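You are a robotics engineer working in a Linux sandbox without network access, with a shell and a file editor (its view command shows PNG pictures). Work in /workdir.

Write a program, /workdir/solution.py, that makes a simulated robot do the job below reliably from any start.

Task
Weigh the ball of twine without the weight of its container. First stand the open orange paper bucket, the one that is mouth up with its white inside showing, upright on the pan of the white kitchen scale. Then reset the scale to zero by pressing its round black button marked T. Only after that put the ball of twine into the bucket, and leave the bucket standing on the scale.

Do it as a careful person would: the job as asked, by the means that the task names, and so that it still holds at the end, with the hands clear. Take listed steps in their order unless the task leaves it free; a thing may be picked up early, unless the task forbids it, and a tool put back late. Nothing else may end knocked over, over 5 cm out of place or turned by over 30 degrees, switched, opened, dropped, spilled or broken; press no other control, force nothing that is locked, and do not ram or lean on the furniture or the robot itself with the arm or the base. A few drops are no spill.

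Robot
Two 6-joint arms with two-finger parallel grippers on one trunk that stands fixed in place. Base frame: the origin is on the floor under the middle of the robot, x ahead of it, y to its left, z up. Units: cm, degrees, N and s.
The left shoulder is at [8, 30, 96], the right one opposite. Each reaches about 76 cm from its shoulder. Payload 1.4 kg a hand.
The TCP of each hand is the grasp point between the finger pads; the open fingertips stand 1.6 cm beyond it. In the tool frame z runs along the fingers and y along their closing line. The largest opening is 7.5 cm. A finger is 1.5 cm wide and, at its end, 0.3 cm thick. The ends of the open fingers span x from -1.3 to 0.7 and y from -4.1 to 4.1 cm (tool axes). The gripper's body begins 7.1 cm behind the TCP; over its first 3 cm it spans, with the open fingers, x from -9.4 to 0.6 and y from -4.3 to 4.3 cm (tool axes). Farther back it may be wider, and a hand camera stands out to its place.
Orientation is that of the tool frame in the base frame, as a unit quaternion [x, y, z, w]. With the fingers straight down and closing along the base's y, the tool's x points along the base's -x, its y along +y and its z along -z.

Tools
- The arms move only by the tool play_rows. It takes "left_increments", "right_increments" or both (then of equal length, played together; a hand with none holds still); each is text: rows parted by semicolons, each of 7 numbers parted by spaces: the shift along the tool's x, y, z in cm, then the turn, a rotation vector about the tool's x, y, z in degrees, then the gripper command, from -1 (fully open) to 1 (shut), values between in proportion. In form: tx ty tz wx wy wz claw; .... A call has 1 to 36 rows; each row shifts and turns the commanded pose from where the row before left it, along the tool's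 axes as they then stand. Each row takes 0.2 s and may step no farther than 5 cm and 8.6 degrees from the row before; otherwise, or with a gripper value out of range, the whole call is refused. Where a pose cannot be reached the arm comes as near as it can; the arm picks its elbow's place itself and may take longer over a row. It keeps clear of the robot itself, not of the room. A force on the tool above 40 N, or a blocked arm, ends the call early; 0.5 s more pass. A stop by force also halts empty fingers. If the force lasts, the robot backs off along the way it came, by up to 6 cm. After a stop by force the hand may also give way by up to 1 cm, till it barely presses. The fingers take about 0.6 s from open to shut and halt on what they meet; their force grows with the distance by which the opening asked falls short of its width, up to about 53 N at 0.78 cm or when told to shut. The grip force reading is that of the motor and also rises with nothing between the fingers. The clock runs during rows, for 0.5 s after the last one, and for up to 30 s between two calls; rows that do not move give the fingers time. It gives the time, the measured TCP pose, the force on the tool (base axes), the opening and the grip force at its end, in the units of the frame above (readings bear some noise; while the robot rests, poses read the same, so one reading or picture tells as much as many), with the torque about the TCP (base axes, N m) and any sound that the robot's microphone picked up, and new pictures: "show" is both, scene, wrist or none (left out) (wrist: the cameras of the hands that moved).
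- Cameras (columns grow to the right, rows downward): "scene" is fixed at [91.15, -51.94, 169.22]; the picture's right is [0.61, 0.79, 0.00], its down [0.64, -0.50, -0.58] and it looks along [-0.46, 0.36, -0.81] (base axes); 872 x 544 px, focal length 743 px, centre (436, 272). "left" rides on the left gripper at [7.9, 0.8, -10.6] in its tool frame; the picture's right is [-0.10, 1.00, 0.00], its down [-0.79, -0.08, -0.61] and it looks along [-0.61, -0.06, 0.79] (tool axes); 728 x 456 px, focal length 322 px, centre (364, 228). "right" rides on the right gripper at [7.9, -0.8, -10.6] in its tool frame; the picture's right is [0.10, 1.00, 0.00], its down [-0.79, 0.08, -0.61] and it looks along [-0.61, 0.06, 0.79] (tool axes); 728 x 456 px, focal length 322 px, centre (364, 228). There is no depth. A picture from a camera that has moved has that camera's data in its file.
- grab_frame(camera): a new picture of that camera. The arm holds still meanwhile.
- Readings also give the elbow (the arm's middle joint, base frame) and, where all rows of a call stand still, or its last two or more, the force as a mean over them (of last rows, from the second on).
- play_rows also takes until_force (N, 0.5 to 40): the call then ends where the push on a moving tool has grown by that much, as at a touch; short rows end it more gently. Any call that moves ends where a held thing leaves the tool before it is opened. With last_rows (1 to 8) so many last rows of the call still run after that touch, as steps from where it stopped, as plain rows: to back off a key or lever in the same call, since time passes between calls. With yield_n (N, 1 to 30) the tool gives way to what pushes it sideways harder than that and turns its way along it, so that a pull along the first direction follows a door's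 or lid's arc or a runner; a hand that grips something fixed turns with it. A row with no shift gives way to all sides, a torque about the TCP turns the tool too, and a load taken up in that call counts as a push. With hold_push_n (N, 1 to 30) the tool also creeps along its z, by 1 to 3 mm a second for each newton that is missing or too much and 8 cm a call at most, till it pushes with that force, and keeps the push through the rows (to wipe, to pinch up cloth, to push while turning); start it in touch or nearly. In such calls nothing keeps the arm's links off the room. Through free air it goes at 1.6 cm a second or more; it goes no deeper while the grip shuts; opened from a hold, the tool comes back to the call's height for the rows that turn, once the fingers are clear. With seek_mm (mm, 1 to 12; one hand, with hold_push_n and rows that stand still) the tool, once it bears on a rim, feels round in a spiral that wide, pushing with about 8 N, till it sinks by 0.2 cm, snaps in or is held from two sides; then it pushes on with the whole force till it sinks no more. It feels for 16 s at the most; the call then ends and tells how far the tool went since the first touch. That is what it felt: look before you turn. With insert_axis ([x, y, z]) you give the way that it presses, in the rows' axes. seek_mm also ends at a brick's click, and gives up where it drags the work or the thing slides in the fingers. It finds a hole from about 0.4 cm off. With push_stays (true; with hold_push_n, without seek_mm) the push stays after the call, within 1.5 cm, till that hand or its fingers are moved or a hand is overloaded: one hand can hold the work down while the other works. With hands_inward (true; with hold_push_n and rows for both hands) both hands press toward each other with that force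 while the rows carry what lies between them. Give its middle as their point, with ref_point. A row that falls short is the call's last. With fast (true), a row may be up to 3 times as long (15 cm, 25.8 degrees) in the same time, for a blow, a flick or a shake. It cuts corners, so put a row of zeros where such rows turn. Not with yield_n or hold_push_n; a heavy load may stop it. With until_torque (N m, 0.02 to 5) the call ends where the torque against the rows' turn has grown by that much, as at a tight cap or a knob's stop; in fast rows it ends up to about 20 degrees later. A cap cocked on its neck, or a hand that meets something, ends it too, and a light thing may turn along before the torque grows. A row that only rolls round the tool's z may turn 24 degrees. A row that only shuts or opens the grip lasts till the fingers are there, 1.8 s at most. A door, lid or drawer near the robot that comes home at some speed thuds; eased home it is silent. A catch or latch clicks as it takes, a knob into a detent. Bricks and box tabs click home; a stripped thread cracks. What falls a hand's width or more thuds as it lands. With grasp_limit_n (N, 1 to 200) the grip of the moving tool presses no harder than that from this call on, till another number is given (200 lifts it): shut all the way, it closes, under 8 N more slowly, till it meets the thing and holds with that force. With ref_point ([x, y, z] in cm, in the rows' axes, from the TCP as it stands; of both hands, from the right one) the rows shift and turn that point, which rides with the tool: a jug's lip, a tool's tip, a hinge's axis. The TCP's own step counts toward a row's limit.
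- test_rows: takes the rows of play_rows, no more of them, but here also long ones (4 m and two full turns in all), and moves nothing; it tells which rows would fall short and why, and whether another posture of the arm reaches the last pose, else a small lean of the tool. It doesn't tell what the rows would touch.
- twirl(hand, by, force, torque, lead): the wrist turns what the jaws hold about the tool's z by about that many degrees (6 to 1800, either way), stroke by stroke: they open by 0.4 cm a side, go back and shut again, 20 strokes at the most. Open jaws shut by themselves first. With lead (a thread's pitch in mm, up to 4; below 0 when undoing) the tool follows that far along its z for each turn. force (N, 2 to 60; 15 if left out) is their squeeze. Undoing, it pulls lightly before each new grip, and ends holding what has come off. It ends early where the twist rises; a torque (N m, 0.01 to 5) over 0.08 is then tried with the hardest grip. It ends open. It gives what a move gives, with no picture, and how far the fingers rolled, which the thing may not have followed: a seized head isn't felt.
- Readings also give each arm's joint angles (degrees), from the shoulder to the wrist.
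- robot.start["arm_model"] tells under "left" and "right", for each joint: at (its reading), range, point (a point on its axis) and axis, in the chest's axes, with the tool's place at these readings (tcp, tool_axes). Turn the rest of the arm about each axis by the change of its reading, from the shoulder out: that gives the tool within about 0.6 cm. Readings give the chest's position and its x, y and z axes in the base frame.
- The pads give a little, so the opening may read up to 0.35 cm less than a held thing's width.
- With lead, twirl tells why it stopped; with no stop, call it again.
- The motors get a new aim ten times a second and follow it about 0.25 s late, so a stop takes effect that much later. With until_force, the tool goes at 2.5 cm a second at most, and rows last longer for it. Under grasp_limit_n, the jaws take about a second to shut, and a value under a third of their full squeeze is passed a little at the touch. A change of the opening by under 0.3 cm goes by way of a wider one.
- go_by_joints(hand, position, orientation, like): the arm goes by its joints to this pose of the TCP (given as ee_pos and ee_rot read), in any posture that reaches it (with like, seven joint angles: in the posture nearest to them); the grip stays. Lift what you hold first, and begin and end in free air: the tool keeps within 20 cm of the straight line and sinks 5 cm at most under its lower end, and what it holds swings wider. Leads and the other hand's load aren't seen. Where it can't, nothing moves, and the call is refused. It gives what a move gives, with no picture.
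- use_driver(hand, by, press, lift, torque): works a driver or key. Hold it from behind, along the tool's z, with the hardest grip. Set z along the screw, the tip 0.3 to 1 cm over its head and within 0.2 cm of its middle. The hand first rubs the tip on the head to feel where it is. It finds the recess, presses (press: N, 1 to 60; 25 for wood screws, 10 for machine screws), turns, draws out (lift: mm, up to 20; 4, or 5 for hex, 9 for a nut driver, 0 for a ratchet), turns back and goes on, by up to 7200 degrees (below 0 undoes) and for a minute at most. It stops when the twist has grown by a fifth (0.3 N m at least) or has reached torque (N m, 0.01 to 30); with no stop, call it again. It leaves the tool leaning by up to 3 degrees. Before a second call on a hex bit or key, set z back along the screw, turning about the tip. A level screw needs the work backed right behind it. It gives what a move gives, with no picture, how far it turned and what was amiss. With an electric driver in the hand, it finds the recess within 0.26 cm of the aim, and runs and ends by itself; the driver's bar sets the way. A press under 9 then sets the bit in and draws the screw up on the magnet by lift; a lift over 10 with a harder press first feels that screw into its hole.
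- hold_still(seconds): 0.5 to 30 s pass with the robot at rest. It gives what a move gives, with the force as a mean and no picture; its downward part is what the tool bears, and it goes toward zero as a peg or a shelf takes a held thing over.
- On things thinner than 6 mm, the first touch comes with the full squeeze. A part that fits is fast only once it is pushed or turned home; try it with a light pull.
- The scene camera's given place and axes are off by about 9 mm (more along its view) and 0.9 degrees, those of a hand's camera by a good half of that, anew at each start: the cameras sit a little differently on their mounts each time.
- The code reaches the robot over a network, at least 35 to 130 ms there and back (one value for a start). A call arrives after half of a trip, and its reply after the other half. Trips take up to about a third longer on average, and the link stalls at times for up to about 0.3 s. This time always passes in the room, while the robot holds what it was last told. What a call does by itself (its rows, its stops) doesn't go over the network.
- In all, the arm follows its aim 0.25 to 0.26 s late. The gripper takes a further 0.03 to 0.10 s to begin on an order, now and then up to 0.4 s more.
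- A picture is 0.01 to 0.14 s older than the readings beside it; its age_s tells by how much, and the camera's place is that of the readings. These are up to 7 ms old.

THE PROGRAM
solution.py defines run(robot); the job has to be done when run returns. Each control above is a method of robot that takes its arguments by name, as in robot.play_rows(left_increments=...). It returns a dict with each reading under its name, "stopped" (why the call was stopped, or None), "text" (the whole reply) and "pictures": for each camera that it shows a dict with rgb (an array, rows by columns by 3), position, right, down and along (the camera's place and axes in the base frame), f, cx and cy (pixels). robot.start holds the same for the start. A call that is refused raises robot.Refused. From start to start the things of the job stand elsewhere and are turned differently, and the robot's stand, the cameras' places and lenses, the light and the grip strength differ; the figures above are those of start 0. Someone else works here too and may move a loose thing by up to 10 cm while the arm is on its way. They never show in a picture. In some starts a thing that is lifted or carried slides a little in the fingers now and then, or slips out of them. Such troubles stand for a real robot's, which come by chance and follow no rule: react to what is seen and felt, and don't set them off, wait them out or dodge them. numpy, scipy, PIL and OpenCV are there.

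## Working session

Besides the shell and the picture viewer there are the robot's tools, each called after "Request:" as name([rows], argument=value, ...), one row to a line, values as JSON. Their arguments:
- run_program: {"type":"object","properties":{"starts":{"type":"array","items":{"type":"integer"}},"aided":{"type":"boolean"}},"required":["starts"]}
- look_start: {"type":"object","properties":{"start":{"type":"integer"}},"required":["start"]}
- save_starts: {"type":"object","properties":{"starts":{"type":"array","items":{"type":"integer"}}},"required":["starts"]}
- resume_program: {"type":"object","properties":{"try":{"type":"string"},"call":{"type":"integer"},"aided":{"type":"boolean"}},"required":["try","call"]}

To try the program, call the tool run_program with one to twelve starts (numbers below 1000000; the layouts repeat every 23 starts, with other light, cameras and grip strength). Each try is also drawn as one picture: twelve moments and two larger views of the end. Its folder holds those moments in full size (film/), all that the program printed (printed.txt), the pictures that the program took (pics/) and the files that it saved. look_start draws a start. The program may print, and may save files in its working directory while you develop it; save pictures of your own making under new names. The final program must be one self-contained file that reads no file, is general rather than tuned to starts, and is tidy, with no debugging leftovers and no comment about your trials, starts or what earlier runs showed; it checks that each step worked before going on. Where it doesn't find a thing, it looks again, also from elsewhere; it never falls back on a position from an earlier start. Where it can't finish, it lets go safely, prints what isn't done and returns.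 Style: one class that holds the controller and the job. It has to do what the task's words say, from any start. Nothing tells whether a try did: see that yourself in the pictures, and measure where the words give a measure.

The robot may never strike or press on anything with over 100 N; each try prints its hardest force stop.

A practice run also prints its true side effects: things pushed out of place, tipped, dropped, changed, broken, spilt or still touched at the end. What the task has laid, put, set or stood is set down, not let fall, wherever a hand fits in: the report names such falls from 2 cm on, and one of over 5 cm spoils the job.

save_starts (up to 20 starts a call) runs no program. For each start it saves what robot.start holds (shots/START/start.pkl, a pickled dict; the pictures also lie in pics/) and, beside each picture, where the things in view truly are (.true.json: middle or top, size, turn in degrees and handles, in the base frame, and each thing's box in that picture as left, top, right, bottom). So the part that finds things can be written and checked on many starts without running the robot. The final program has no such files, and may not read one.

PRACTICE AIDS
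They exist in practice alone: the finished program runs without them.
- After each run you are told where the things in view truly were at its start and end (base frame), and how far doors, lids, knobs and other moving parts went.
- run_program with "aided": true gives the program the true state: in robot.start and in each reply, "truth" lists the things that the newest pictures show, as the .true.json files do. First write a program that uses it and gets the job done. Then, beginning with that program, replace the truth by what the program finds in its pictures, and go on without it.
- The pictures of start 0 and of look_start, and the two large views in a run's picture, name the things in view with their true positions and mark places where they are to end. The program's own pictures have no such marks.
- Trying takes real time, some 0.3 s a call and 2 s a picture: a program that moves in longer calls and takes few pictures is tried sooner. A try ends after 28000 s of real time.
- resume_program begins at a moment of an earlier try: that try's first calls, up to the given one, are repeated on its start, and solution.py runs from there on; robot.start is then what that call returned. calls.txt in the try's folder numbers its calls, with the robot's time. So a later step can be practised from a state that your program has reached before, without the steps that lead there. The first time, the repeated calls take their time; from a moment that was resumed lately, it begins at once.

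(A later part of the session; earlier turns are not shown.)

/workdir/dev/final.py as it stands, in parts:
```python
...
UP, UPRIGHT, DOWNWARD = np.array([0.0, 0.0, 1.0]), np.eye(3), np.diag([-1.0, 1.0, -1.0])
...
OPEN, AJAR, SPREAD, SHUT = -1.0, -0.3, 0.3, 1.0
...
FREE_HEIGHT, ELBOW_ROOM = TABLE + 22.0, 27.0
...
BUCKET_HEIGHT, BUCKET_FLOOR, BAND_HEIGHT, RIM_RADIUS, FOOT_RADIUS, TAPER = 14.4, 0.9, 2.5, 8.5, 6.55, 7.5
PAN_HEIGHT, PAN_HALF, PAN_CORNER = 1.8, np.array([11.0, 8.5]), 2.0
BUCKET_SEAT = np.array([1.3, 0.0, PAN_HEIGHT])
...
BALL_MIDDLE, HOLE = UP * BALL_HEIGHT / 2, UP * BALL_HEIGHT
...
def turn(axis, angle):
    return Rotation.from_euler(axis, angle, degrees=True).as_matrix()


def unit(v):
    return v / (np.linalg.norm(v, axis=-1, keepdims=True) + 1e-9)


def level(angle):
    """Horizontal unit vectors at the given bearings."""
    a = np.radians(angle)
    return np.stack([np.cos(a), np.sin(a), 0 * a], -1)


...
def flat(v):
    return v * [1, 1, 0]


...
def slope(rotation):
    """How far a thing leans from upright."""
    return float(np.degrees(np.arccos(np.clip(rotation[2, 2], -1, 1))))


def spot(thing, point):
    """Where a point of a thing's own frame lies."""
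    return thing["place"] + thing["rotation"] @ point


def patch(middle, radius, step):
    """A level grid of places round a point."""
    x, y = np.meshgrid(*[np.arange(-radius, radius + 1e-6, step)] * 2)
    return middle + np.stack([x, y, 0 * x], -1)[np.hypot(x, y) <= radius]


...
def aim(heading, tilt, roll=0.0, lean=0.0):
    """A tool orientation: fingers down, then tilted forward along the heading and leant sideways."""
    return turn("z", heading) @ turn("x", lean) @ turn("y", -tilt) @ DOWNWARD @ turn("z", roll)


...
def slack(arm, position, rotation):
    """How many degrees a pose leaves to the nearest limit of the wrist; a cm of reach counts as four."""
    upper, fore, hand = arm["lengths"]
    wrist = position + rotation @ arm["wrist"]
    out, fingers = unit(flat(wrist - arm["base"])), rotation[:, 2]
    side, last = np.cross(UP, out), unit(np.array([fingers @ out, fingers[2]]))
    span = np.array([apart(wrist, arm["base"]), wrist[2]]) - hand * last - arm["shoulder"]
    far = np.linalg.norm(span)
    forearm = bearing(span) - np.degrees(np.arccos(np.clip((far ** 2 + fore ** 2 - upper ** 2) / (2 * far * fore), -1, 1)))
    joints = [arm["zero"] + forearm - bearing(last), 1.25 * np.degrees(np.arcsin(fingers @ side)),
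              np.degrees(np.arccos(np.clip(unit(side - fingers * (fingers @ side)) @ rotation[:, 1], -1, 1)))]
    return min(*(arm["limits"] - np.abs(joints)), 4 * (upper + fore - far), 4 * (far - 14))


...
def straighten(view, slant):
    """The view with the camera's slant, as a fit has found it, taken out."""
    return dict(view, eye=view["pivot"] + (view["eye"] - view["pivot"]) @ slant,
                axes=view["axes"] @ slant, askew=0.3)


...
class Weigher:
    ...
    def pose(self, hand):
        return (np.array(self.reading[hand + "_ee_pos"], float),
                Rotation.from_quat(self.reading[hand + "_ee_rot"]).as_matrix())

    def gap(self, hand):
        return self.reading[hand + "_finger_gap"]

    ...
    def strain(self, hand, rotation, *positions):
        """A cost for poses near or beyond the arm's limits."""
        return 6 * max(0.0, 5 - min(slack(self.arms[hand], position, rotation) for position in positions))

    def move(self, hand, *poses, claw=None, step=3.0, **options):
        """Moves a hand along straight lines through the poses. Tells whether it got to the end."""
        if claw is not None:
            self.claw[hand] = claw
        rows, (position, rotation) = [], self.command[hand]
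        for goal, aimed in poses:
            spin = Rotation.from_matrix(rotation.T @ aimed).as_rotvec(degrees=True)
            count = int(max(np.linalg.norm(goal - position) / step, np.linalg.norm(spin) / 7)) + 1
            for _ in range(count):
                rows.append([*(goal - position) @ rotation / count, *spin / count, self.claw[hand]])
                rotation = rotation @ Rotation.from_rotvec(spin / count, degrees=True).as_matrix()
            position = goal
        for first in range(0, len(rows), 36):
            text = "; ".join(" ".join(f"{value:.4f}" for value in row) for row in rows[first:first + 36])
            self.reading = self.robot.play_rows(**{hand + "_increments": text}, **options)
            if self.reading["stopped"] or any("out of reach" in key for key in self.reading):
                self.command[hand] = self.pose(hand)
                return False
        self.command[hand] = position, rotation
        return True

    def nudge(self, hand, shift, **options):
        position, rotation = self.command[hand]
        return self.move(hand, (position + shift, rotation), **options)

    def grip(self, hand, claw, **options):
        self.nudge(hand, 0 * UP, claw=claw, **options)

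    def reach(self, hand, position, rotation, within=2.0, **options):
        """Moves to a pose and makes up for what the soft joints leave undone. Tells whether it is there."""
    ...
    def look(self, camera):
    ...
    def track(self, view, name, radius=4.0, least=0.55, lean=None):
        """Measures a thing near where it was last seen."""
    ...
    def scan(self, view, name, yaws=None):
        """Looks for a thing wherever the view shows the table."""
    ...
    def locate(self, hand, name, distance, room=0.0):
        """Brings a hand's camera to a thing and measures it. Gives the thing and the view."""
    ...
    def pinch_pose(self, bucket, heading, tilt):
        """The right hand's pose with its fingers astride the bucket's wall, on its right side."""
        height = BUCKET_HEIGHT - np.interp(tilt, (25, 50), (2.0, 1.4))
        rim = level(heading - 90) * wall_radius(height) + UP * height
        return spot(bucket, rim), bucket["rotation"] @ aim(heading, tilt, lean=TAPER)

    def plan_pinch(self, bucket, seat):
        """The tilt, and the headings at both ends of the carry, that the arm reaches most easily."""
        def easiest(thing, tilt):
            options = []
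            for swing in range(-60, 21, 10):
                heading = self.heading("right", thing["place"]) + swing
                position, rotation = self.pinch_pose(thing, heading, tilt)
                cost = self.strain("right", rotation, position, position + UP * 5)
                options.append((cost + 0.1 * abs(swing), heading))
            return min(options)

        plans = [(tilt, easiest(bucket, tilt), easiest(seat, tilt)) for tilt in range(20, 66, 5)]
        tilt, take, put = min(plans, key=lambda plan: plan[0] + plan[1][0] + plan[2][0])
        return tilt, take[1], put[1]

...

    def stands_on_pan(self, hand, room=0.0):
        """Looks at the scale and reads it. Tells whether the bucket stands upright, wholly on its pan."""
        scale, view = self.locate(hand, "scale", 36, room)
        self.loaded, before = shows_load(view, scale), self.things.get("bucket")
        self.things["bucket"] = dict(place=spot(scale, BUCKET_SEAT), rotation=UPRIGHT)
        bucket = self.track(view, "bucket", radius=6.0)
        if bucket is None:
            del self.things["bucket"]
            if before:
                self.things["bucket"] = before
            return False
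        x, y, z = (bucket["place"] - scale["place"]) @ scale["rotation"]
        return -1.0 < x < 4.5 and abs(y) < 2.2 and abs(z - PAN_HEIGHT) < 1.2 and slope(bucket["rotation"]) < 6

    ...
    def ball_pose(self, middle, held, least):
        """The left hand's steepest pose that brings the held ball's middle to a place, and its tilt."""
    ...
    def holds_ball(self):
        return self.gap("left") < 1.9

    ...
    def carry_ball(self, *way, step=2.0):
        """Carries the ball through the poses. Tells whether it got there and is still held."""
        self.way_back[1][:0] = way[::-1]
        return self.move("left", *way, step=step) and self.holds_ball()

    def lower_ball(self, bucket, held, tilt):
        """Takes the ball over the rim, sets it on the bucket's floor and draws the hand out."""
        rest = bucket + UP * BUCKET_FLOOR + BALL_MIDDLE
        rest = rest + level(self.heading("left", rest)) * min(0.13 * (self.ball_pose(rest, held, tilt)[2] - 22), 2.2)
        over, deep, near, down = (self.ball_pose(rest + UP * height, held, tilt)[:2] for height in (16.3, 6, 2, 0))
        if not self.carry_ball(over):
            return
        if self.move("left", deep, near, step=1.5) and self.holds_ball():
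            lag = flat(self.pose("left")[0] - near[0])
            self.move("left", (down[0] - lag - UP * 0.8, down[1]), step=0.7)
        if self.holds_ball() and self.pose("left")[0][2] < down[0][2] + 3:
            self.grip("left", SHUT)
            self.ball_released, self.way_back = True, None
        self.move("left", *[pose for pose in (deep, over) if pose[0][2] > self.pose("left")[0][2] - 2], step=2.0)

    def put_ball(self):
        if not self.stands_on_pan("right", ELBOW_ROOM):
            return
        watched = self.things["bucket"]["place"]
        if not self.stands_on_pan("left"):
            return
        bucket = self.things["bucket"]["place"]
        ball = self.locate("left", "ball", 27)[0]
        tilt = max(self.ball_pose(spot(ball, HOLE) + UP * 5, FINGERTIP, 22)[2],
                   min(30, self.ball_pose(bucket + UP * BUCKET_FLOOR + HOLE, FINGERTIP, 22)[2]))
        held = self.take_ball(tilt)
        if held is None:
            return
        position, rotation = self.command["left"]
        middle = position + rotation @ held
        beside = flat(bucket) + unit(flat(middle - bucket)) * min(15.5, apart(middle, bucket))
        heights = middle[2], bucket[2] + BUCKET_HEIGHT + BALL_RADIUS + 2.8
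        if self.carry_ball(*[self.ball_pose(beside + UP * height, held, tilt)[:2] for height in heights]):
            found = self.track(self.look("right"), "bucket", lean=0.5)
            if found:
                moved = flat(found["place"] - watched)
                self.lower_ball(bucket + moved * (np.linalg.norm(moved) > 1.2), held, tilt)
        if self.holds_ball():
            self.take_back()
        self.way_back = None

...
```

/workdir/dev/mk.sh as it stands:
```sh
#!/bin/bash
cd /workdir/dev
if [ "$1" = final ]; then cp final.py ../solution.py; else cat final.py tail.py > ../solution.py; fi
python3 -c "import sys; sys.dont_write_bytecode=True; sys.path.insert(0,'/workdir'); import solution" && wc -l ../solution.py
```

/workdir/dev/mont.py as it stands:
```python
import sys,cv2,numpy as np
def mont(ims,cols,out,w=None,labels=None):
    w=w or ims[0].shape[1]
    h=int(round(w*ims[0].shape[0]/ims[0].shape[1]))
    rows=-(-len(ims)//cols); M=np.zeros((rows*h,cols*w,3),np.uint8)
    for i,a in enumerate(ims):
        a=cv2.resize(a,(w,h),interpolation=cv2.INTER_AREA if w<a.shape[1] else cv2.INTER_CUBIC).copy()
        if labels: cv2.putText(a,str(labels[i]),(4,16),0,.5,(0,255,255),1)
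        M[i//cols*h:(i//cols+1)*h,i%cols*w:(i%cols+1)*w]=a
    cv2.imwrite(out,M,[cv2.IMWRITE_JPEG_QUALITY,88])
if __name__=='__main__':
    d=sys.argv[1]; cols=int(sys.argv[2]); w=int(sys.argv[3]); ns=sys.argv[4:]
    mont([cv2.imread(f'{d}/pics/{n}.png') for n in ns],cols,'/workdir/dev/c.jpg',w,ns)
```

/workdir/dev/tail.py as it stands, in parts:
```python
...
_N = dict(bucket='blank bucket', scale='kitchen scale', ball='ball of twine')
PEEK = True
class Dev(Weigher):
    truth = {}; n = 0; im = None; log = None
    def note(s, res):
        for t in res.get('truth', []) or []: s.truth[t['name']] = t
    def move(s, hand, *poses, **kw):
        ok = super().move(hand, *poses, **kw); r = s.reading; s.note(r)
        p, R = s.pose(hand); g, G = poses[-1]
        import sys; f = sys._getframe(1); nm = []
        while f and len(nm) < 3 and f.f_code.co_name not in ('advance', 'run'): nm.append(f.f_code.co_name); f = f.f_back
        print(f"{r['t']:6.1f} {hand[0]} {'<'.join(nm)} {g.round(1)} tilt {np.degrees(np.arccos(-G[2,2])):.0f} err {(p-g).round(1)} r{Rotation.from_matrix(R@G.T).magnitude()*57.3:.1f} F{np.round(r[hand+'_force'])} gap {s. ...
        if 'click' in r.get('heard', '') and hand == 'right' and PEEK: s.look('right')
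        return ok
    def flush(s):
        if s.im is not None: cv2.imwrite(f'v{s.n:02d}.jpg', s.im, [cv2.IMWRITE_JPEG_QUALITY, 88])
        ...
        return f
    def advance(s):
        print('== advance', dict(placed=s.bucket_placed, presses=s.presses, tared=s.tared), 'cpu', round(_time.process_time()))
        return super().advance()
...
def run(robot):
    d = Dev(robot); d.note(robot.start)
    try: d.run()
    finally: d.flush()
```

View /workdir/runs/009_start21/film.png

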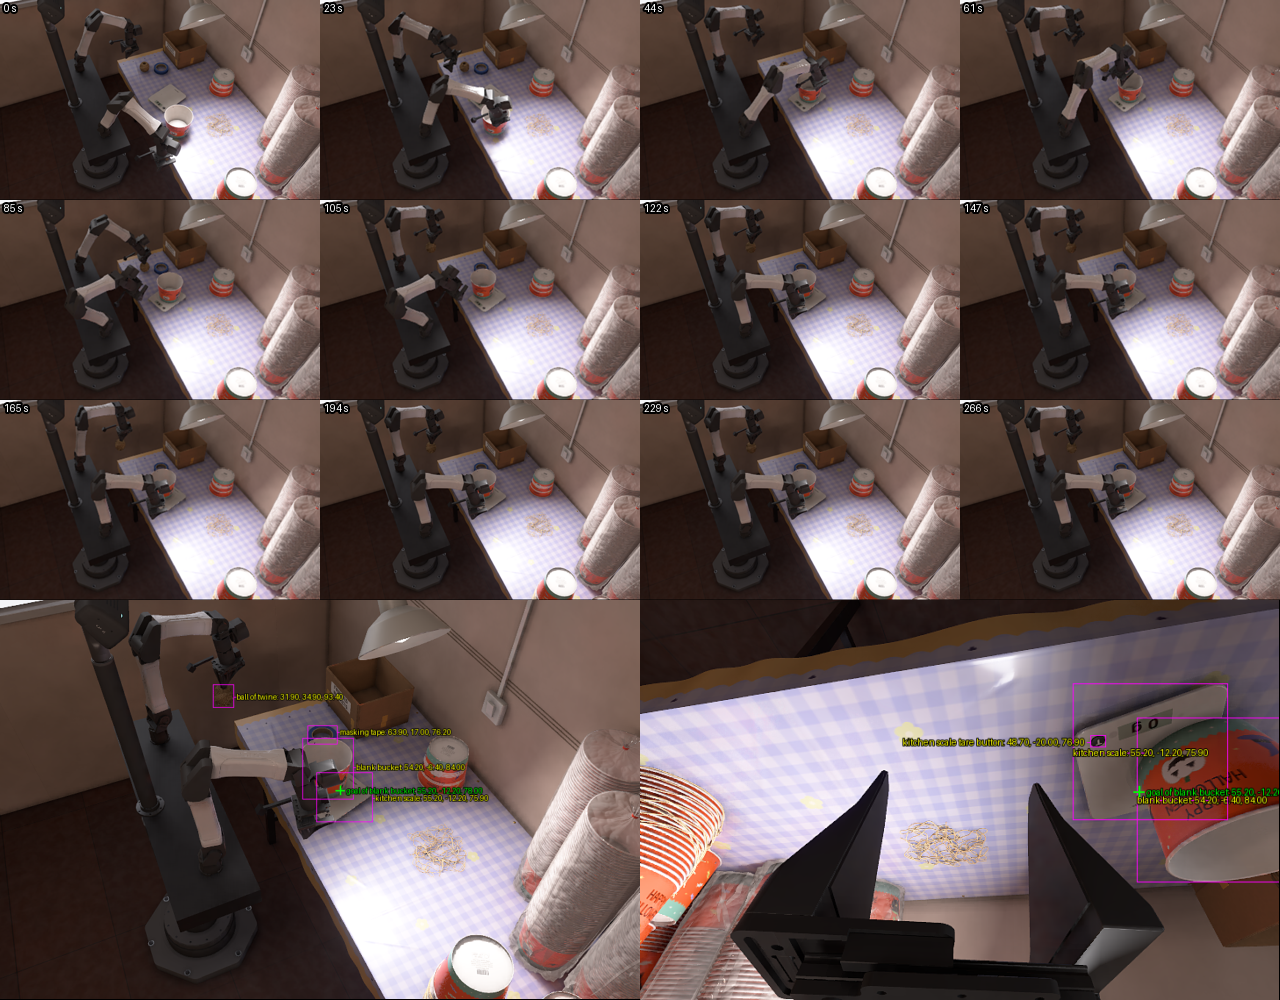

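```bash
cd /workdir/dev; cp final.py final_v1.py; python3 - <<'EOF'
import re
s=open('final.py').read()

s=s.replace('''    """How many degrees a pose leaves to the nearest limit of the wrist; a cm of reach counts as four."""''','''    """How many degrees a pose leaves to the nearest limit of the wrist; a cm of reach counts as two."""''')
s=s.replace("4 * (upper + fore - far), 4 * (far - 14))","2 * (upper + fore - far - 0.3), 2 * (far - 13))")

s=s.replace('''            if self.reading["stopped"] or any("out of reach" in key for key in self.reading):
                self.command[hand] = self.pose(hand)
''','''            if self.reading["stopped"] or any("out of reach" in key for key in self.reading):
                self.reading = self.robot.hold_still(seconds=0.8)
                self.command[hand] = self.pose(hand)
''')

a=s.index("    def plan_pinch(self, bucket, seat):"); b=s.index("    def stands_on_pan(")
s=s[:a]+'''    def easiest_pinch(self, bucket, tilt, lift, usual=None):
        """The cost and heading of the pinch that is easiest to reach, also when lifted."""
        ahead, options = self.heading("right", bucket["place"]), []
        for heading in ahead + np.arange(-60, 21, 5):
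            position, rotation = self.pinch_pose(bucket, heading, tilt)
            cost = self.strain("right", rotation, position, position + UP * lift)
            options.append((cost + 0.1 * abs(heading - (ahead if usual is None else usual)), heading))
        return min(options)

    def holds_bucket(self):
        return 0.12 < self.gap("right") < 1.5

    def take_bucket(self, seat):
        """Pinches the bucket's rim and lifts it. Gives the hand's tilt, or None."""
        for _ in range(4):
            bucket = self.things["bucket"]
            tilt = min(range(20, 66, 5), key=lambda tilt: tilt + self.easiest_pinch(bucket, tilt, 5)[0]
                       + self.easiest_pinch(seat, tilt, 4)[0])
            heading = self.easiest_pinch(bucket, tilt, 5)[1]
            position, rotation = self.pinch_pose(bucket, heading, tilt)
            self.reach("right", position + UP * 6.5 - 5 * level(heading), rotation, 1.5, claw=AJAR)
            found = self.track(self.look("right"), "bucket", least=0.5)
            if found is None:
                return None
            aimed, (position, rotation) = position, self.pinch_pose(found, heading, tilt)
            if np.linalg.norm(position - aimed) < 1.2:
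                break
        else:
            return None
        self.bucket_handled = True
        if self.move("right", (position - UP * 0.4, rotation), step=1.5):
            miss = position - self.pose("right")[0]
            if 0.35 < np.linalg.norm(miss) < 1.8:
                self.nudge("right", miss)
            self.grip("right", SHUT, grasp_limit_n=25)
            self.way_back = "right", [(position + UP * 4.5, rotation), (position, rotation)], AJAR
            lift = UP * np.interp(tilt, (20, 55), (5.2, 7.0))
            if self.holds_bucket():
                self.move("right", (position + lift, rotation), step=1.0)
            if self.holds_bucket():
                self.things["bucket"] = dict(found, place=found["place"] + lift)
                return tilt
        self.let_go("right", AJAR)
        return None

    def let_go(self, hand, claw):
        self.way_back = None
        self.grip(hand, claw)
        self.nudge(hand, UP * 4.5, step=1.5)

    def place_bucket(self):
        seat = upright(spot(self.things["scale"], BUCKET_SEAT))
        bucket = self.locate("right", "bucket", 32)[0]
        self.locate("left", "scale", 36, ELBOW_ROOM - 3)
        self.things["bucket"] = bucket
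        tilt = self.take_bucket(seat)
        if tilt is None:
            return
        goal, heading = flat(seat["place"]) + UP * self.things["bucket"]["place"][2], None
        drop, expected = goal[2] - bucket["place"][2] - PAN_HEIGHT, upright(goal)
        for attempt in range(6):
            heading = self.easiest_pinch(upright(goal), tilt, 0, heading)[1]
            self.move("right", self.pinch_pose(upright(goal), heading, tilt), step=1.5)
            self.things["bucket"] = expected
            if not self.holds_bucket() or attempt == 5:
                break
            view = self.look("left")
            scale = self.track(view, "scale") or self.scan(view, "scale")
            bucket = scale and self.track(straighten(view, scale["slant"]), "bucket", least=0.5)
            if not bucket:
                break
            seat = upright(spot(scale, BUCKET_SEAT))
            miss = seat["place"] - bucket["place"]
            drop, clearance = -miss[2], -miss[2] - FOOT_RADIUS * np.sin(np.radians(slope(bucket["rotation"])))
            if np.linalg.norm(miss[:2]) < 0.7:
                break
            shift = flat(miss) + UP * (2.2 - clearance) * (abs(2.2 - clearance) > 0.8)
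            goal, drop, expected = goal + shift, drop + shift[2], dict(bucket, place=bucket["place"] + shift)
        if self.holds_bucket():
            lag = self.pose("right")[0][2] - self.command["right"][0][2]
            self.nudge("right", UP * (lag - drop - 0.8), step=0.7)
        self.things["bucket"] = seat
        self.let_go("right", AJAR)

'''+s[b:]
s=s.replace('''def patch(middle''','''def upright(place):
    return dict(place=place, rotation=UPRIGHT)


def patch(middle''')
s=s.replace('''self.things["bucket"] = dict(place=spot(scale, BUCKET_SEAT), rotation=UPRIGHT)''','''self.things["bucket"] = upright(spot(scale, BUCKET_SEAT))''')

a=s.index("    def lower_ball(self"); b=s.index("    def put_ball(")
s=s[:a]+'''    def release_ball(self, held):
        """Shuts the fingers without bearing on the ball, draws them out and feels whether it came along."""
        position, rotation = self.pose("left")[0], self.command["left"][1]
        for height in (0.3, 1.0, 1.3, 1.6):
            self.move("left", (position + UP * height, rotation), step=0.7)
            self.grip("left", SHUT)
            self.nudge("left", UP * 1.2 - unit(rotation @ held) * 1.6, step=0.7)
            self.grip("left", SPREAD)
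            if not self.holds_ball():
                self.ball_released, self.way_back = True, None
                break
            self.move("left", (position, rotation), step=0.7)

    def lower_ball(self, bucket, held, tilt):
        """Takes the ball over the rim, sets it on the bucket's floor and draws the hand out."""
        rest = bucket + UP * BUCKET_FLOOR + BALL_MIDDLE
        slant = self.ball_pose(rest, held, tilt)[2]
        rest = rest + level(self.heading("left", rest)) * np.interp(slant, (22, 40), (0, 2.3))
        rest = rest + UP * np.interp(slant, (35, 48), (0, 0.8))
        over, deep, near, down = (self.ball_pose(rest + UP * height, held, tilt)[:2] for height in (16.3, 6, 2, 0))
        if not self.carry_ball(over):
            return
        if self.move("left", deep, near, step=1.5) and self.holds_ball():
            lag = flat(self.pose("left")[0] - near[0])
            self.move("left", (down[0] - lag - UP * 0.6, down[1]), step=0.7)
        if self.holds_ball() and self.pose("left")[0][2] < down[0][2] + 3:
            self.release_ball(held)
        self.move("left", *[pose for pose in (deep, over) if pose[0][2] > self.pose("left")[0][2] - 2], step=2.0)

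'''+s[b:]
open('final.py','w').write(s)

t=open('tail.py').read()
t=t.replace("PEEK = True","""PEEK = True
_out = print; _log = []
def print(*a):
    import io; b = io.StringIO(); _out(*a, file=b); _log.append(b.getvalue())
    if a and str(a[0]).startswith(('Stopped', 'Not done', 'The ball')): _out(*a)""")
t=t.replace("    finally: d.flush()","    finally: d.flush(); open('dev.txt', 'w').write(''.join(_log))")
t=t.replace('''    def advance(s):''','''    def peek(s, cam):
        s.look(cam); print('   PEEK', *[(k, s.truth[_N[k]]['centre'], s.truth[_N[k]]['tilt']) for k in _N if _N[k] in s.truth])
    def release_ball(s, held):
        if PEEK: s.peek('right')
        super().release_ball(held)
        if PEEK: s.peek('left')
    def advance(s):''')
t=t.replace("""        ok = super().move(hand, *poses, **kw); r = s.reading; s.note(r)
""","""        rb = s.robot; keep = {}
        class R_:
            def __getattr__(_, k): return getattr(rb, k)
            def play_rows(_, **kw): keep['r'] = rb.play_rows(**kw); return keep['r']
        s.robot = R_()
        try: ok = super().move(hand, *poses, **kw)
        finally: s.robot = rb
        r = keep.get('r', s.reading); s.note(r)
        if not poses: return ok
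""")
t=t.replace("        if 'click' in r.get('heard', '') and hand == 'right' and PEEK: s.look('right')\n","")
open('tail.py','w').write(t)
EOF
cat > vm.py <<'EOF'
import sys,cv2,glob
from mont import mont
d=glob.glob(f'/workdir/runs/*_start{sys.argv[1]}'); d=sorted(d)[-1]
ns=sys.argv[4:] or [f[-6:-4] for f in sorted(glob.glob(d+'/v*.jpg'))]
ims=[cv2.resize(cv2.imread(f'{d}/v{int(n):02d}.jpg'),(728,456)) for n in ns]
mont(ims,int(sys.argv[2]),'/workdir/dev/c.jpg',int(sys.argv[3]),ns)
EOF
./mk.sh; cat > plan.py <<'EOF'
import sys,pickle,json,numpy as np
sys.dont_write_bytecode=True
from final import *
class R: pass
for st in [0,1]+list(range(4,23)):
    r=R(); r.start=pickle.load(open(f'/workdir/shots/{st}/start.pkl','rb'))
    w=Weigher(r)
    import glob
    T=json.load(open(glob.glob(f'/workdir/shots/{st}/pics/*scene*.true.json')[0]))
    T=T if isinstance(T,list) else T.get('things',T)
    T={t['name']:t for t in T}
    if 'blank bucket' not in T or 'kitchen scale' not in T: print(st,'missing'); continue
    b=upright(flat(np.array(T['blank bucket']['centre']))+UP*75); s=upright(flat(np.array(T['kitchen scale']['centre']))+UP*76.8+[1.3,0,0])
    out=[]
    for sh in (0,8):
        bb=upright(b['place']+sh*level(w.heading('right',b['place'])))
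        tilt=min(range(20,66,5),key=lambda t:t+w.easiest_pinch(bb,t,5)[0]+w.easiest_pinch(s,t,4)[0])
        c1,h1=w.easiest_pinch(bb,tilt,5); c2,h2=w.easiest_pinch(s,tilt,4)
        out.append(f"tilt {tilt} take c{c1:.0f} sw{h1-w.heading('right',bb['place']):.0f} put c{c2:.0f} sw{h2-w.heading('right',s['place']):.0f}")
    held=turn('y',0)@aim(0,30).T@np.array([0.8,0,-3.9])
    bt=[w.ball_pose(s['place']+UP*(4.5+h)+2*level(w.heading('left',s['place'])),held,22) for h in (0,16.3)]
    print(st,b['place'][:2].round(),s['place'][:2].round(),' | '.join(out),'ball',[ (x[2],round(slack(w.arms['left'],x[0],x[1]),1)) for x in bt])
EOF
python3 plan.py
```

```text
945 ../solution.py
0 [ 47. -36.] [57. -2.] tilt 25 take c0 sw0 put c4 sw-45 | tilt 25 take c0 sw0 put c4 sw-45 ball [(38, np.float64(5.5)), (50, np.float64(5.4))]
1 [ 56. -24.] [51.  5.] tilt 20 take c1 sw-10 put c6 sw-55 | tilt 25 take c4 sw-45 put c4 sw-35 ball [(22, np.float64(5.7)), (36, np.float64(5.6))]
4 [ 53. -35.] [51. -7.] tilt 20 take c0 sw0 put c1 sw-10 | tilt 20 take c4 sw-35 put c1 sw-10 ball [(34, np.float64(5.8)), (46, np.float64(5.2))]
5 [ 65. -29.] [61.  1.] tilt 40 take c0 sw-5 put c4 sw-35 | tilt 50 take c3 sw-30 put c0 sw-5 ball [(44, np.float64(6.4)), (54, np.float64(5.0))]
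6 [ 57. -24.] [48.  3.] tilt 20 take c1 sw-10 put c2 sw-25 | tilt 25 take c5 sw-50 put c2 sw-15 ball [(22, np.float64(8.7)), (34, np.float64(6.2))]
7 [ 67. -17.] [61. 10.] tilt 55 take c0 sw0 put c2 sw-20 | tilt 60 take c3 sw-30 put c1 sw-10 ball [(36, np.float64(5.7)), (48, np.float64(5.4))]
8 [ 56. -16.] [42.  9.] tilt 20 take c2 sw-15 put c2 sw-20 | tilt 30 take c4 sw-40 put c0 sw0 ball [(22, np.float64(25.4)), (22, np.float64(9.1))]
9 [ 56. -32.] [52. -5.] tilt 20 take c1 sw-10 put c2 sw-20 | tilt 20 take c8 sw-60 put c2 sw-20 ball [(34, np.float64(6.0)), (46, np.float64(5.4))]
10 [ 65. -17.] [51. 17.] tilt 45 take c0 sw-5 put c6 sw-40 | tilt 55 take c2 sw-25 put c0 sw-5 ball [(22, np.float64(14.9)), (28, np.float64(5.7))]
11 [ 50. -34.] [53. -3.] tilt 20 take c0 sw0 put c3 sw-30 | tilt 20 take c2 sw-20 put c3 sw-30 ball [(34, np.float64(6.5)), (46, np.float64(5.8))]
12 [ 52. -30.] [54. -8.] tilt 20 take c0 sw0 put c2 sw-25 | tilt 20 take c2 sw-25 put c2 sw-25 ball [(42, np.float64(6.5)), (52, np.float64(4.9))]
13 [ 55. -32.] [50. -2.] tilt 20 take c0 sw-5 put c2 sw-15 | tilt 20 take c5 sw-50 put c2 sw-15 ball [(26, np.float64(5.0)), (40, np.float64(5.5))]
14 [ 45. -29.] [44.  2.] tilt 20 take c0 sw0 put c1 sw-10 | tilt 20 take c0 sw0 put c1 sw-10 ball [(22, np.float64(13.7)), (28, np.float64(4.8))]
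15 [ 51. -24.] [48.  0.] tilt 20 take c0 sw0 put c2 sw-15 | tilt 20 take c2 sw-25 put c2 sw-15 ball [(22, np.float64(6.8)), (36, np.float64(6.5))]
16 [ 56. -24.] [52.  0.] tilt 20 take c0 sw-5 put c4 sw-35 | tilt 20 take c6 sw-60 put c4 sw-35 ball [(28, np.float64(5.6)), (42, np.float64(6.3))]
17 [ 58. -33.] [56. -8.] tilt 20 take c2 sw-20 put c4 sw-35 | tilt 30 take c5 sw-50 put c1 sw-10 ball [(44, np.float64(5.5)), (56, np.float64(6.1))]
18 [ 61. -20.] [56.  4.] tilt 35 take c0 sw0 put c3 sw-30 | tilt 40 take c5 sw-45 put c2 sw-15 ball [(32, np.float64(6.2)), (44, np.float64(5.3))]
19 [ 55. -22.] [45.  5.] tilt 20 take c0 sw-5 put c2 sw-20 | tilt 20 take c5 sw-50 put c2 sw-20 ball [(22, np.float64(15.6)), (28, np.float64(6.3))]
20 [ 67. -18.] [56.  7.] tilt 40 take c2 sw-25 put c3 sw-30 | tilt 60 take c2 sw-25 put c0 sw0 ball [(28, np.float64(4.9)), (42, np.float64(5.6))]
21 [ 50. -38.] [ 56. -12.] tilt 20 take c0 sw0 put c2 sw-25 | tilt 20 take c2 sw-20 put c2 sw-25 ball [(50, np.float64(5.2)), (62, np.float64(6.4))]
22 [ 47. -20.] [53.  5.] tilt 25 take c0 sw0 put c5 sw-50 | tilt 25 take c0 sw0 put c5 sw-50 ball [(24, np.float64(4.8)), (38, np.float64(5.1))]
```

Request:
run_program(starts=[21,7,5,17], aided=true)

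```text
start 21: the program ran to its end; ended at 130 s after 79 calls; force stops 0; side effects: none; picture: runs/010_start21/film.png
truly, at the start (base frame, cm): blank bucket middle [49.5, -38.2, 82.2], turned -138.0 degrees; kitchen scale middle [55.2, -12.2, 75.9], turned -72.0 degrees; kitchen scale tare button middle [48.7, -20.0, 76.9], slid to -0.0 (shut 0.0, open 0.2); ball of twine middle [51.9, 21.5, 78.6], turned 158.0 degrees; masking tape middle [63.9, 17.0, 76.2], turned -90.0 degrees; twine handle middle [49.7, -87.2, 83.9]; twine handle middle [48.9, -87.9, 82.4]; twine handle middle [50.8, -86.9, 85.5]; twine handle middle [50.5, -87.1, 81.4]; twine handle middle [51.8, -86.9, 84.6]; twine handle middle [49.8, -87.5, 77.5]; twine handle middle [52.6, -86.8, 83.1]; twine handle middle [51.6, -86.8, 79.3]; twine handle middle [50.6, -87.0, 76.2]; twine handle middle [53.4, -87.0, 80.8]; finished bucket middle [52.0, -92.1, 88.2], turned 90.0 degrees
truly, at the end (base frame, cm): blank bucket middle [57.4, -11.9, 84.0], turned -137.0 degrees; kitchen scale middle [55.2, -12.2, 75.9], turned -73.0 degrees; kitchen scale tare button middle [48.7, -20.0, 76.9], slid to -0.0 (shut 0.0, open 0.2); ball of twine middle [59.5, -13.4, 81.3], turned 132.0 degrees; masking tape middle [63.9, 17.0, 76.2], turned -90.0 degrees
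truly, parts that move: kitchen scale tare button slides from 0 (shut) to 2 (open) mm: -0 at the start, -0 to 2 on the way, -0 at the end
The ball is in the bucket on the zeroed scale.

start 7: the program ran to its end; ended at 134 s after 88 calls; force stops 0; side effects: none; picture: runs/010_start7/film.png
truly, at the start (base frame, cm): blank bucket middle [67.3, -17.2, 82.2], turned -104.0 degrees; kitchen scale middle [60.0, 9.5, 75.9], turned -90.0 degrees; kitchen scale tare button middle [51.4, 4.0, 76.9], slid to -0.0 (shut 0.0, open 0.2); ball of twine middle [60.4, 33.5, 78.6], turned 99.0 degrees; masking tape middle [75.5, 26.5, 76.2], turned -90.0 degrees
truly, at the end (base frame, cm): blank bucket middle [62.7, 10.8, 84.0], turned -116.0 degrees; kitchen scale middle [60.0, 9.5, 75.9], turned -90.0 degrees; kitchen scale tare button middle [51.4, 4.0, 76.9], slid to -0.0 (shut 0.0, open 0.2); ball of twine middle [63.1, 10.8, 81.3], turned 76.0 degrees
truly, parts that move: kitchen scale tare button slides from 0 (shut) to 2 (open) mm: -0 at the start, -0 to 1.5 on the way, -0 at the end
The ball is in the bucket on the zeroed scale.

start 5: the program ran to its end; ended at 115 s after 80 calls; force stops 0; side effects: none; picture: runs/010_start5/film.png
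truly, at the start (base frame, cm): blank bucket middle [65.2, -28.8, 82.2], turned -133.0 degrees; kitchen scale middle [60.0, 0.9, 75.9], turned -90.0 degrees; kitchen scale tare button middle [51.4, -4.6, 76.9], slid to -0.0 (shut 0.0, open 0.2); ball of twine middle [48.5, 29.6, 78.6], turned 65.0 degrees; masking tape middle [75.5, 17.9, 76.2], turned -90.0 degrees; twine length middle [77.9, -46.8, 75.1]; twine length middle [78.0, -48.6, 75.4]
truly, at the end (base frame, cm): blank bucket middle [61.7, 1.0, 84.0], turned -144.0 degrees; kitchen scale middle [60.0, 0.9, 75.9], turned -90.0 degrees; kitchen scale tare button middle [51.4, -4.6, 76.9], slid to -0.0 (shut 0.0, open 0.2); ball of twine middle [64.0, 0.0, 81.3], turned 36.0 degrees
truly, parts that move: kitchen scale tare button slides from 0 (shut) to 2 (open) mm: -0 at the start, -0 to 2 on the way, -0 at the end
solution.py:898: RuntimeWarning: invalid value encountered in arccos
  print(f"{r['t']:6.1f} {hand[0]} {'<'.join(nm)} {g.round(1)} tilt {np.degrees(np.arccos(-G[2,2])):.0f} err {(p-g).round(1)} r{Rotation.from_matrix(R@G.T).magnitude()*57.3:.1f} F{np.round(r[hand+'_force'])} gap {s.gap(hand)}", '' if ok else ('STOP', r['stopped'], [str(r[k])[:150] for k in r if 'reach' in k]), *[(k, r[k]) for k in r if 'sound' in k or 'heard' in k or 'micro' in k])
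The ball is in the bucket on the zeroed scale.

start 17: the program ran to its end; ended at 116 s after 71 calls; force stops 0; side effects: none; picture: runs/010_start17/film.png
truly, at the start (base frame, cm): blank bucket middle [58.5, -33.2, 82.2], turned 155.0 degrees; kitchen scale middle [55.1, -7.7, 75.9], turned -114.0 degrees; kitchen scale tare button middle [45.0, -9.3, 76.9], slid to -0.0 (shut 0.0, open 0.2); ball of twine middle [50.3, 17.8, 78.6], turned -154.0 degrees; masking tape middle [71.6, 12.0, 76.2], turned -90.0 degrees; twine handle middle [54.7, -92.2, 83.9]; twine handle middle [53.9, -92.9, 82.4]; twine handle middle [55.8, -91.9, 85.5]; twine handle middle [55.5, -92.1, 81.4]; twine handle middle [56.8, -91.9, 84.6]; twine handle middle [54.8, -92.5, 77.5]
truly, at the end (base frame, cm): blank bucket middle [56.9, -8.6, 84.0], turned 167.0 degrees; kitchen scale middle [55.1, -7.7, 75.9], turned -114.0 degrees; kitchen scale tare button middle [45.0, -9.3, 76.9], slid to -0.0 (shut 0.0, open 0.2); ball of twine middle [58.4, -10.5, 81.3], turned 178.0 degrees
truly, parts that move: kitchen scale tare button slides from 0 (shut) to 2 (open) mm: -0 at the start, -0 to 2 on the way, -0 at the end
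The ball is in the bucket on the zeroed scale.
```

```bash
cd /workdir; sed -i 's/np.arccos(-G\[2,2\])/np.arccos(np.clip(-G[2,2],-1,1))/' dev/tail.py; for s in 21 7; do echo S$s; grep -E "place_bucket|release_ball|lower_ball|PEEK|STOP|bucket \[" runs/010_start$s/dev.txt | awk '/take_bucket/{f=1} f' | cut -c1-170 | sed 's/<place_bucket//; s/<lower_ball<put_ball//' ; done
```

```text
S21
  20.8 r reach<take_bucket [ 43.2 -44.9  93.9] tilt 21 err [0.  0.1 0.4] r0.6 F[0. 0. 2.] gap 4.9 
       bucket [ 49.1 -37.6  74.6] q0.68 [0.76 0.99 0.49 1.   0.03] lean 0.2 slant [-0.3  2.4] true-err [-0.4  0.6 -0.4] tilt 0 
  23.0 r take_bucket [ 47.7 -45.7  86.6] tilt 21 err [-0.4  0.   0.2] r0.2 F[-6.  2. -0.] gap 4.9 
  23.7 r nudge<take_bucket [ 48.1 -45.7  86.8] tilt 21 err [-0.1 -0.   0.3] r0.5 F[-5.  1. -0.] gap 4.9 
  27.2 r nudge<grip<take_bucket [ 48.1 -45.7  86.8] tilt 21 err [-0.1 -0.   0.2] r0.3 F[-4.  2.  0.] gap 0.36 
  29.0 r take_bucket [ 47.7 -45.7  92.2] tilt 21 err [-0.2  0.1 -1. ] r1.4 F[-1.  1. -4.] gap 0.36 
  33.4 r place_bucket [ 55.6 -19.7  92.2] tilt 21 err [-0.2 -0.1  0.1] r0.3 F[-13.  -3.  -3.] gap 0.36 
       bucket [ 56.4 -12.4  80.8] q0.78 [1.   0.98 0.56 1.   1.  ] lean 0.8 slant [-0. -0.] true-err [-0.2 -0.8  0.5] tilt 1 
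  35.8 r nudge [ 55.6 -19.7  88.1] tilt 21 err [-0.1 -0.   0.7] r0.6 F[-7. -1.  1.] gap 0.36 
  38.1 r nudge<let_go [ 55.6 -19.7  92.6] tilt 21 err [-0.2 -0.1 -0.4] r0.5 F[-5. -1. -3.] gap 4.89 
       bucket [ 55.9 -11.6  76.6] q0.83 [0.88 0.93 0.92 1.   0.98] lean 1.5 slant [-0.  0.] true-err [-0.8 -0.  -0.2] tilt 0 
       bucket [ 55.7 -11.8  76.5] q0.78 [0.76 0.92 0.83 0.99 0.94] lean 2.7 slant [-0.  0.] true-err [-0.9 -0.1 -0.3] tilt 0 
       bucket [ 56.1 -11.4  75.7] q0.87 [1.   1.   0.78 1.   1.  ] lean 1.1 slant [-0.  0.] true-err [-0.7  0.2 -1.1] tilt 0 
       bucket [ 56.5 -12.1  77.1] q0.82 [0.86 0.89 0.93 1.   1.  ] lean 0.7 slant [0. 0.] true-err [-0.4 -0.6  0.3] tilt 0 
       bucket [ 56.2 -11.   76. ] q0.85 [1.   0.96 0.72 1.   1.  ] lean 0.6 slant [-2.7  1.5] true-err [-0.6  0.5 -0.8] tilt 0 
  89.9 l carry_ball [ 56.3 -11.9 101.6] tilt 64 err [-0.3  0.6 -0.9] r2.6 F[-12.  10.  -4.] gap 0.25 
  92.5 l lower_ball<put_ball [ 56.8 -12.4  87.8] tilt 52 err [-0.3  0.5 -0.5] r1.3 F[-6.  4.  1.] gap 0.25 
  93.8 l lower_ball<put_ball [ 57.1 -12.8  85.2] tilt 52 err [0.1 0.3 1. ] r0.3 F[-4.  5.  3.] gap 0.28 
   PEEK ('bucket', [57.1, -11.7, 84.0], 0) ('scale', [55.2, -12.2, 75.9], 0) ('ball', [58.8, -12.8, 81.7], 21)
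  94.9 l release_ball<release_ball<lower_ball [ 57.2 -12.6  86.5] tilt 52 err [-0.   0.3 -0.1] r0.5 F[-6.  6. -2.] gap 0.29 
  96.2 l nudge<grip<release_ball [ 57.2 -12.6  86.5] tilt 52 err [-0.   0.2 -0.1] r0.5 F[-4.  2. -0.] gap 0.0 
  97.5 l nudge<release_ball<release_ball [ 56.6 -12.1  89.1] tilt 52 err [-0.2  0.4 -1.9] r2.3 F[ 8. -6. -1.] gap 0.0 
 103.1 l nudge<grip<release_ball [ 56.6 -12.1  89.1] tilt 52 err [-0.3  0.4 -2. ] r2.6 F[ 3. -3. -2.] gap 0.37 
 104.7 l release_ball<release_ball<lower_ball [ 57.2 -12.6  86.2] tilt 52 err [-0.3  0.5  0.1] r1.4 F[-12.   9.   2.] gap 0.38 
 105.6 l release_ball<release_ball<lower_ball [ 57.2 -12.6  87.2] tilt 52 err [-0.2  0.4 -0.3] r1.3 F[-7.  5. -2.] gap 0.38 
 106.4 l nudge<grip<release_ball [ 57.2 -12.6  87.2] tilt 52 err [-0.2  0.3 -0.3] r1.3 F[-8.  7. -1.] gap 0.01 
 107.8 l nudge<release_ball<release_ball [ 56.6 -12.1  89.8] tilt 52 err [-0.2  0.3 -1.7] r2.2 F[ 8. -6. -2.] gap 0.01 
 113.3 l nudge<grip<release_ball [ 56.6 -12.1  89.8] tilt 52 err [-0.2  0.3 -1.8] r2.3 F[ 6. -5. -2.] gap 0.45 
 115.1 l release_ball<release_ball<lower_ball [ 57.2 -12.6  86.2] tilt 52 err [-0.3  0.3  0.3] r1.2 F[ 2. -1.  1.] gap 0.47 
 116.1 l release_ball<release_ball<lower_ball [ 57.2 -12.6  87.5] tilt 52 err [-0.4  0.5 -0.8] r1.8 F[-7.  6. -1.] gap 0.47 
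 117.0 l nudge<grip<release_ball [ 57.2 -12.6  87.5] tilt 52 err [-0.2  0.3 -0.3] r1.0 F[-4.  4. -0.] gap 0.0 
 118.4 l nudge<release_ball<release_ball [ 56.6 -12.1  90.1] tilt 52 err [ 0.2 -0.  -0.8] r0.4 F[ 7. -5. -0.] gap 0.0 
 119.4 l nudge<grip<release_ball [ 56.6 -12.1  90.1] tilt 52 err [ 0.1  0.1 -0.9] r0.9 F[ 2. -3. -1.] gap 2.59 
   PEEK ('bucket', [57.4, -11.9, 84.0], 0) ('scale', [55.2, -12.2, 75.9], 0) ('ball', [59.5, -13.4, 81.3], 0)
 121.3 l lower_ball<put_ball [ 56.3 -11.9 101.6] tilt 64 err [ 0.2  0.2 -1.1] r1.1 F[ 1. -1. -0.] gap 2.59 
       bucket [ 56.2 -12.1  76.4] q0.87 [0.93 1.   1.   1.   0.98] lean 2.3 slant [-0.  0.] true-err [-1.  -0.1 -0.4] tilt 0 
S7
  18.2 r reach<take_bucket [ 64.2 -26.7  95.4] tilt 56 err [0.1 0.  0.4] r0.8 F[-4. -0.  0.] gap 4.91 
       bucket [ 67.6 -17.6  76. ] q0.81 [0.88 1.   0.82 0.   0.  ] lean 0.6 slant [ 2.3 -2. ] true-err [ 0.2 -0.4  1. ] tilt 0 
  20.4 r take_bucket [ 69.1 -25.7  88.7] tilt 56 err [-0.3 -0.3  0.2] r0.5 F[-9.  0. -0.] gap 4.91 
  21.2 r nudge<take_bucket [ 69.4 -25.4  88.8] tilt 56 err [ 0.  -0.2  0.5] r0.6 F[-12.  -1.  -0.] gap 4.91 
  25.0 r nudge<grip<take_bucket [ 69.4 -25.4  88.8] tilt 56 err [ 0.  -0.1  0.7] r0.6 F[-8.  0.  1.] gap 0.37 
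  27.4 r take_bucket [ 69.1 -25.7  96.1] tilt 56 err [-0.2  0.1 -1.7] r1.9 F[10.  0. -1.] gap 0.35 
  31.8 r place_bucket [61.7  1.7 96. ] tilt 55 err [-0.1 -0.2  0.1] r0.5 F[-10.  -8.  -3.] gap 0.35 
       bucket [61.3  7.8 80.2] q0.82 [0.91 0.8  0.92 1.   1.  ] lean 5.9 slant [0.  0.1] true-err [-0.2  0.2 -0.3] tilt 7 
  33.5 r place_bucket [62.   3.5 95.2] tilt 55 err [-0.  -0.3  0.1] r0.4 F[-4. -5. -2.] gap 0.35 
       bucket [61.6  9.4 79.1] q0.82 [0.9  0.88 0.87 1.   1.  ] lean 5.8 slant [-0.  0.] true-err [-0.2  0.2 -0.4] tilt 7 
  35.7 r nudge [62.   3.5 91.7] tilt 55 err [0.4 0.2 0.6] r1.3 F[7. 4. 2.] gap 0.36 
  38.6 r nudge<let_go [62.   3.5 96.2] tilt 55 err [ 0.1 -0.1  0.6] r1.0 F[-10.  -8.  -2.] gap 4.92 
       bucket [62.5 11.  77.8] q0.84 [0.93 0.95 0.83 1.   1.  ] lean 0.2 slant [ 0. -0.] true-err [-0.1  0.2  1. ] tilt 0 
       bucket [62.5 11.2 78. ] q0.88 [0.94 0.98 0.96 1.   1.  ] lean 0.6 slant [ 0. -0.] true-err [-0.1  0.3  1.2] tilt 0 
       bucket [62.8 10.8 78.2] q0.88 [0.96 0.99 0.9  1.   1.  ] lean 0.9 slant [0. 0.] true-err [ 0.2 -0.1  1.4] tilt 0 
       bucket [62.1 11.2 76.5] q0.83 [0.84 1.   0.86 1.   0.95] lean 1.0 slant [0. 0.] true-err [-0.4  0.3 -0.3] tilt 0 
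       bucket [62.6 11.1 77.9] q0.86 [0.94 0.94 0.92 1.   1.  ] lean 0.5 slant [0. 0.] true-err [-0.1  0.2  1.1] tilt 0 
       bucket [62.9 10.8 78.2] q0.89 [0.97 1.   0.93 1.   1.  ] lean 0.9 slant [0. 0.] true-err [ 0.2 -0.1  1.4] tilt 0 
       bucket [62.1 11.2 76.5] q0.84 [0.85 1.   0.86 1.   0.96] lean 1.3 slant [-0.  0.] true-err [-0.4  0.3 -0.3] tilt 0 
       bucket [62.4 10.9 77.7] q0.89 [0.97 0.98 0.95 1.   1.  ] lean 1.3 slant [ 2.6 -2.3] true-err [-0.1  0.   0.9] tilt 0 
 112.7 l carry_ball [ 63.6  10.8 102.1] tilt 52 err [-0.6  0.3 -0.7] r1.9 F[-11.   4.  -5.] gap 1.05 
 115.3 l lower_ball<put_ball [64.3 10.5 87.9] tilt 42 err [-0.5  0.2 -0.1] r1.2 F[-4.  2.  0.] gap 1.43 
 116.7 l lower_ball<put_ball [65.  10.3 85.3] tilt 40 err [-0.2  0.   0.7] r0.5 F[-8.  4.  1.] gap 1.44 
   PEEK ('bucket', [62.7, 10.8, 84.0], 0) ('scale', [60.0, 9.5, 75.9], 0) ('ball', [64.2, 10.4, 81.6], 13)
 118.0 l release_ball<release_ball<lower_ball [64.8 10.3 86.3] tilt 40 err [-0.2  0.1 -0.2] r0.2 F[-7.  3. -2.] gap 1.44 
 119.0 l nudge<grip<release_ball [64.8 10.3 86.3] tilt 40 err [-0.   0.  -0.1] r0.2 F[-2.  1. -1.] gap 0.0 
 120.4 l nudge<release_ball<release_ball [64.9 10.3 89.1] tilt 40 err [-0.   0.1 -0.5] r0.2 F[-10.   5.  -3.] gap 0.0 
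 121.9 l nudge<grip<release_ball [64.9 10.3 89.1] tilt 40 err [-0.   0.1 -0.5] r0.2 F[ 0.  0. -0.] gap 2.59 
   PEEK ('bucket', [62.7, 10.8, 84.0], 0) ('scale', [60.0, 9.5, 75.9], 0) ('ball', [63.1, 10.8, 81.3], 0)
 124.5 l lower_ball<put_ball [ 63.6  10.8 102.1] tilt 52 err [ 0.1  0.  -0.8] r0.7 F[12. -4.  4.] gap 2.59 
       bucket [62.7 11.  77.9] q0.86 [0.94 0.94 0.92 1.   1.  ] lean 0.6 slant [ 0. -0.] true-err [-0.   0.2  1.1] tilt 0 
```

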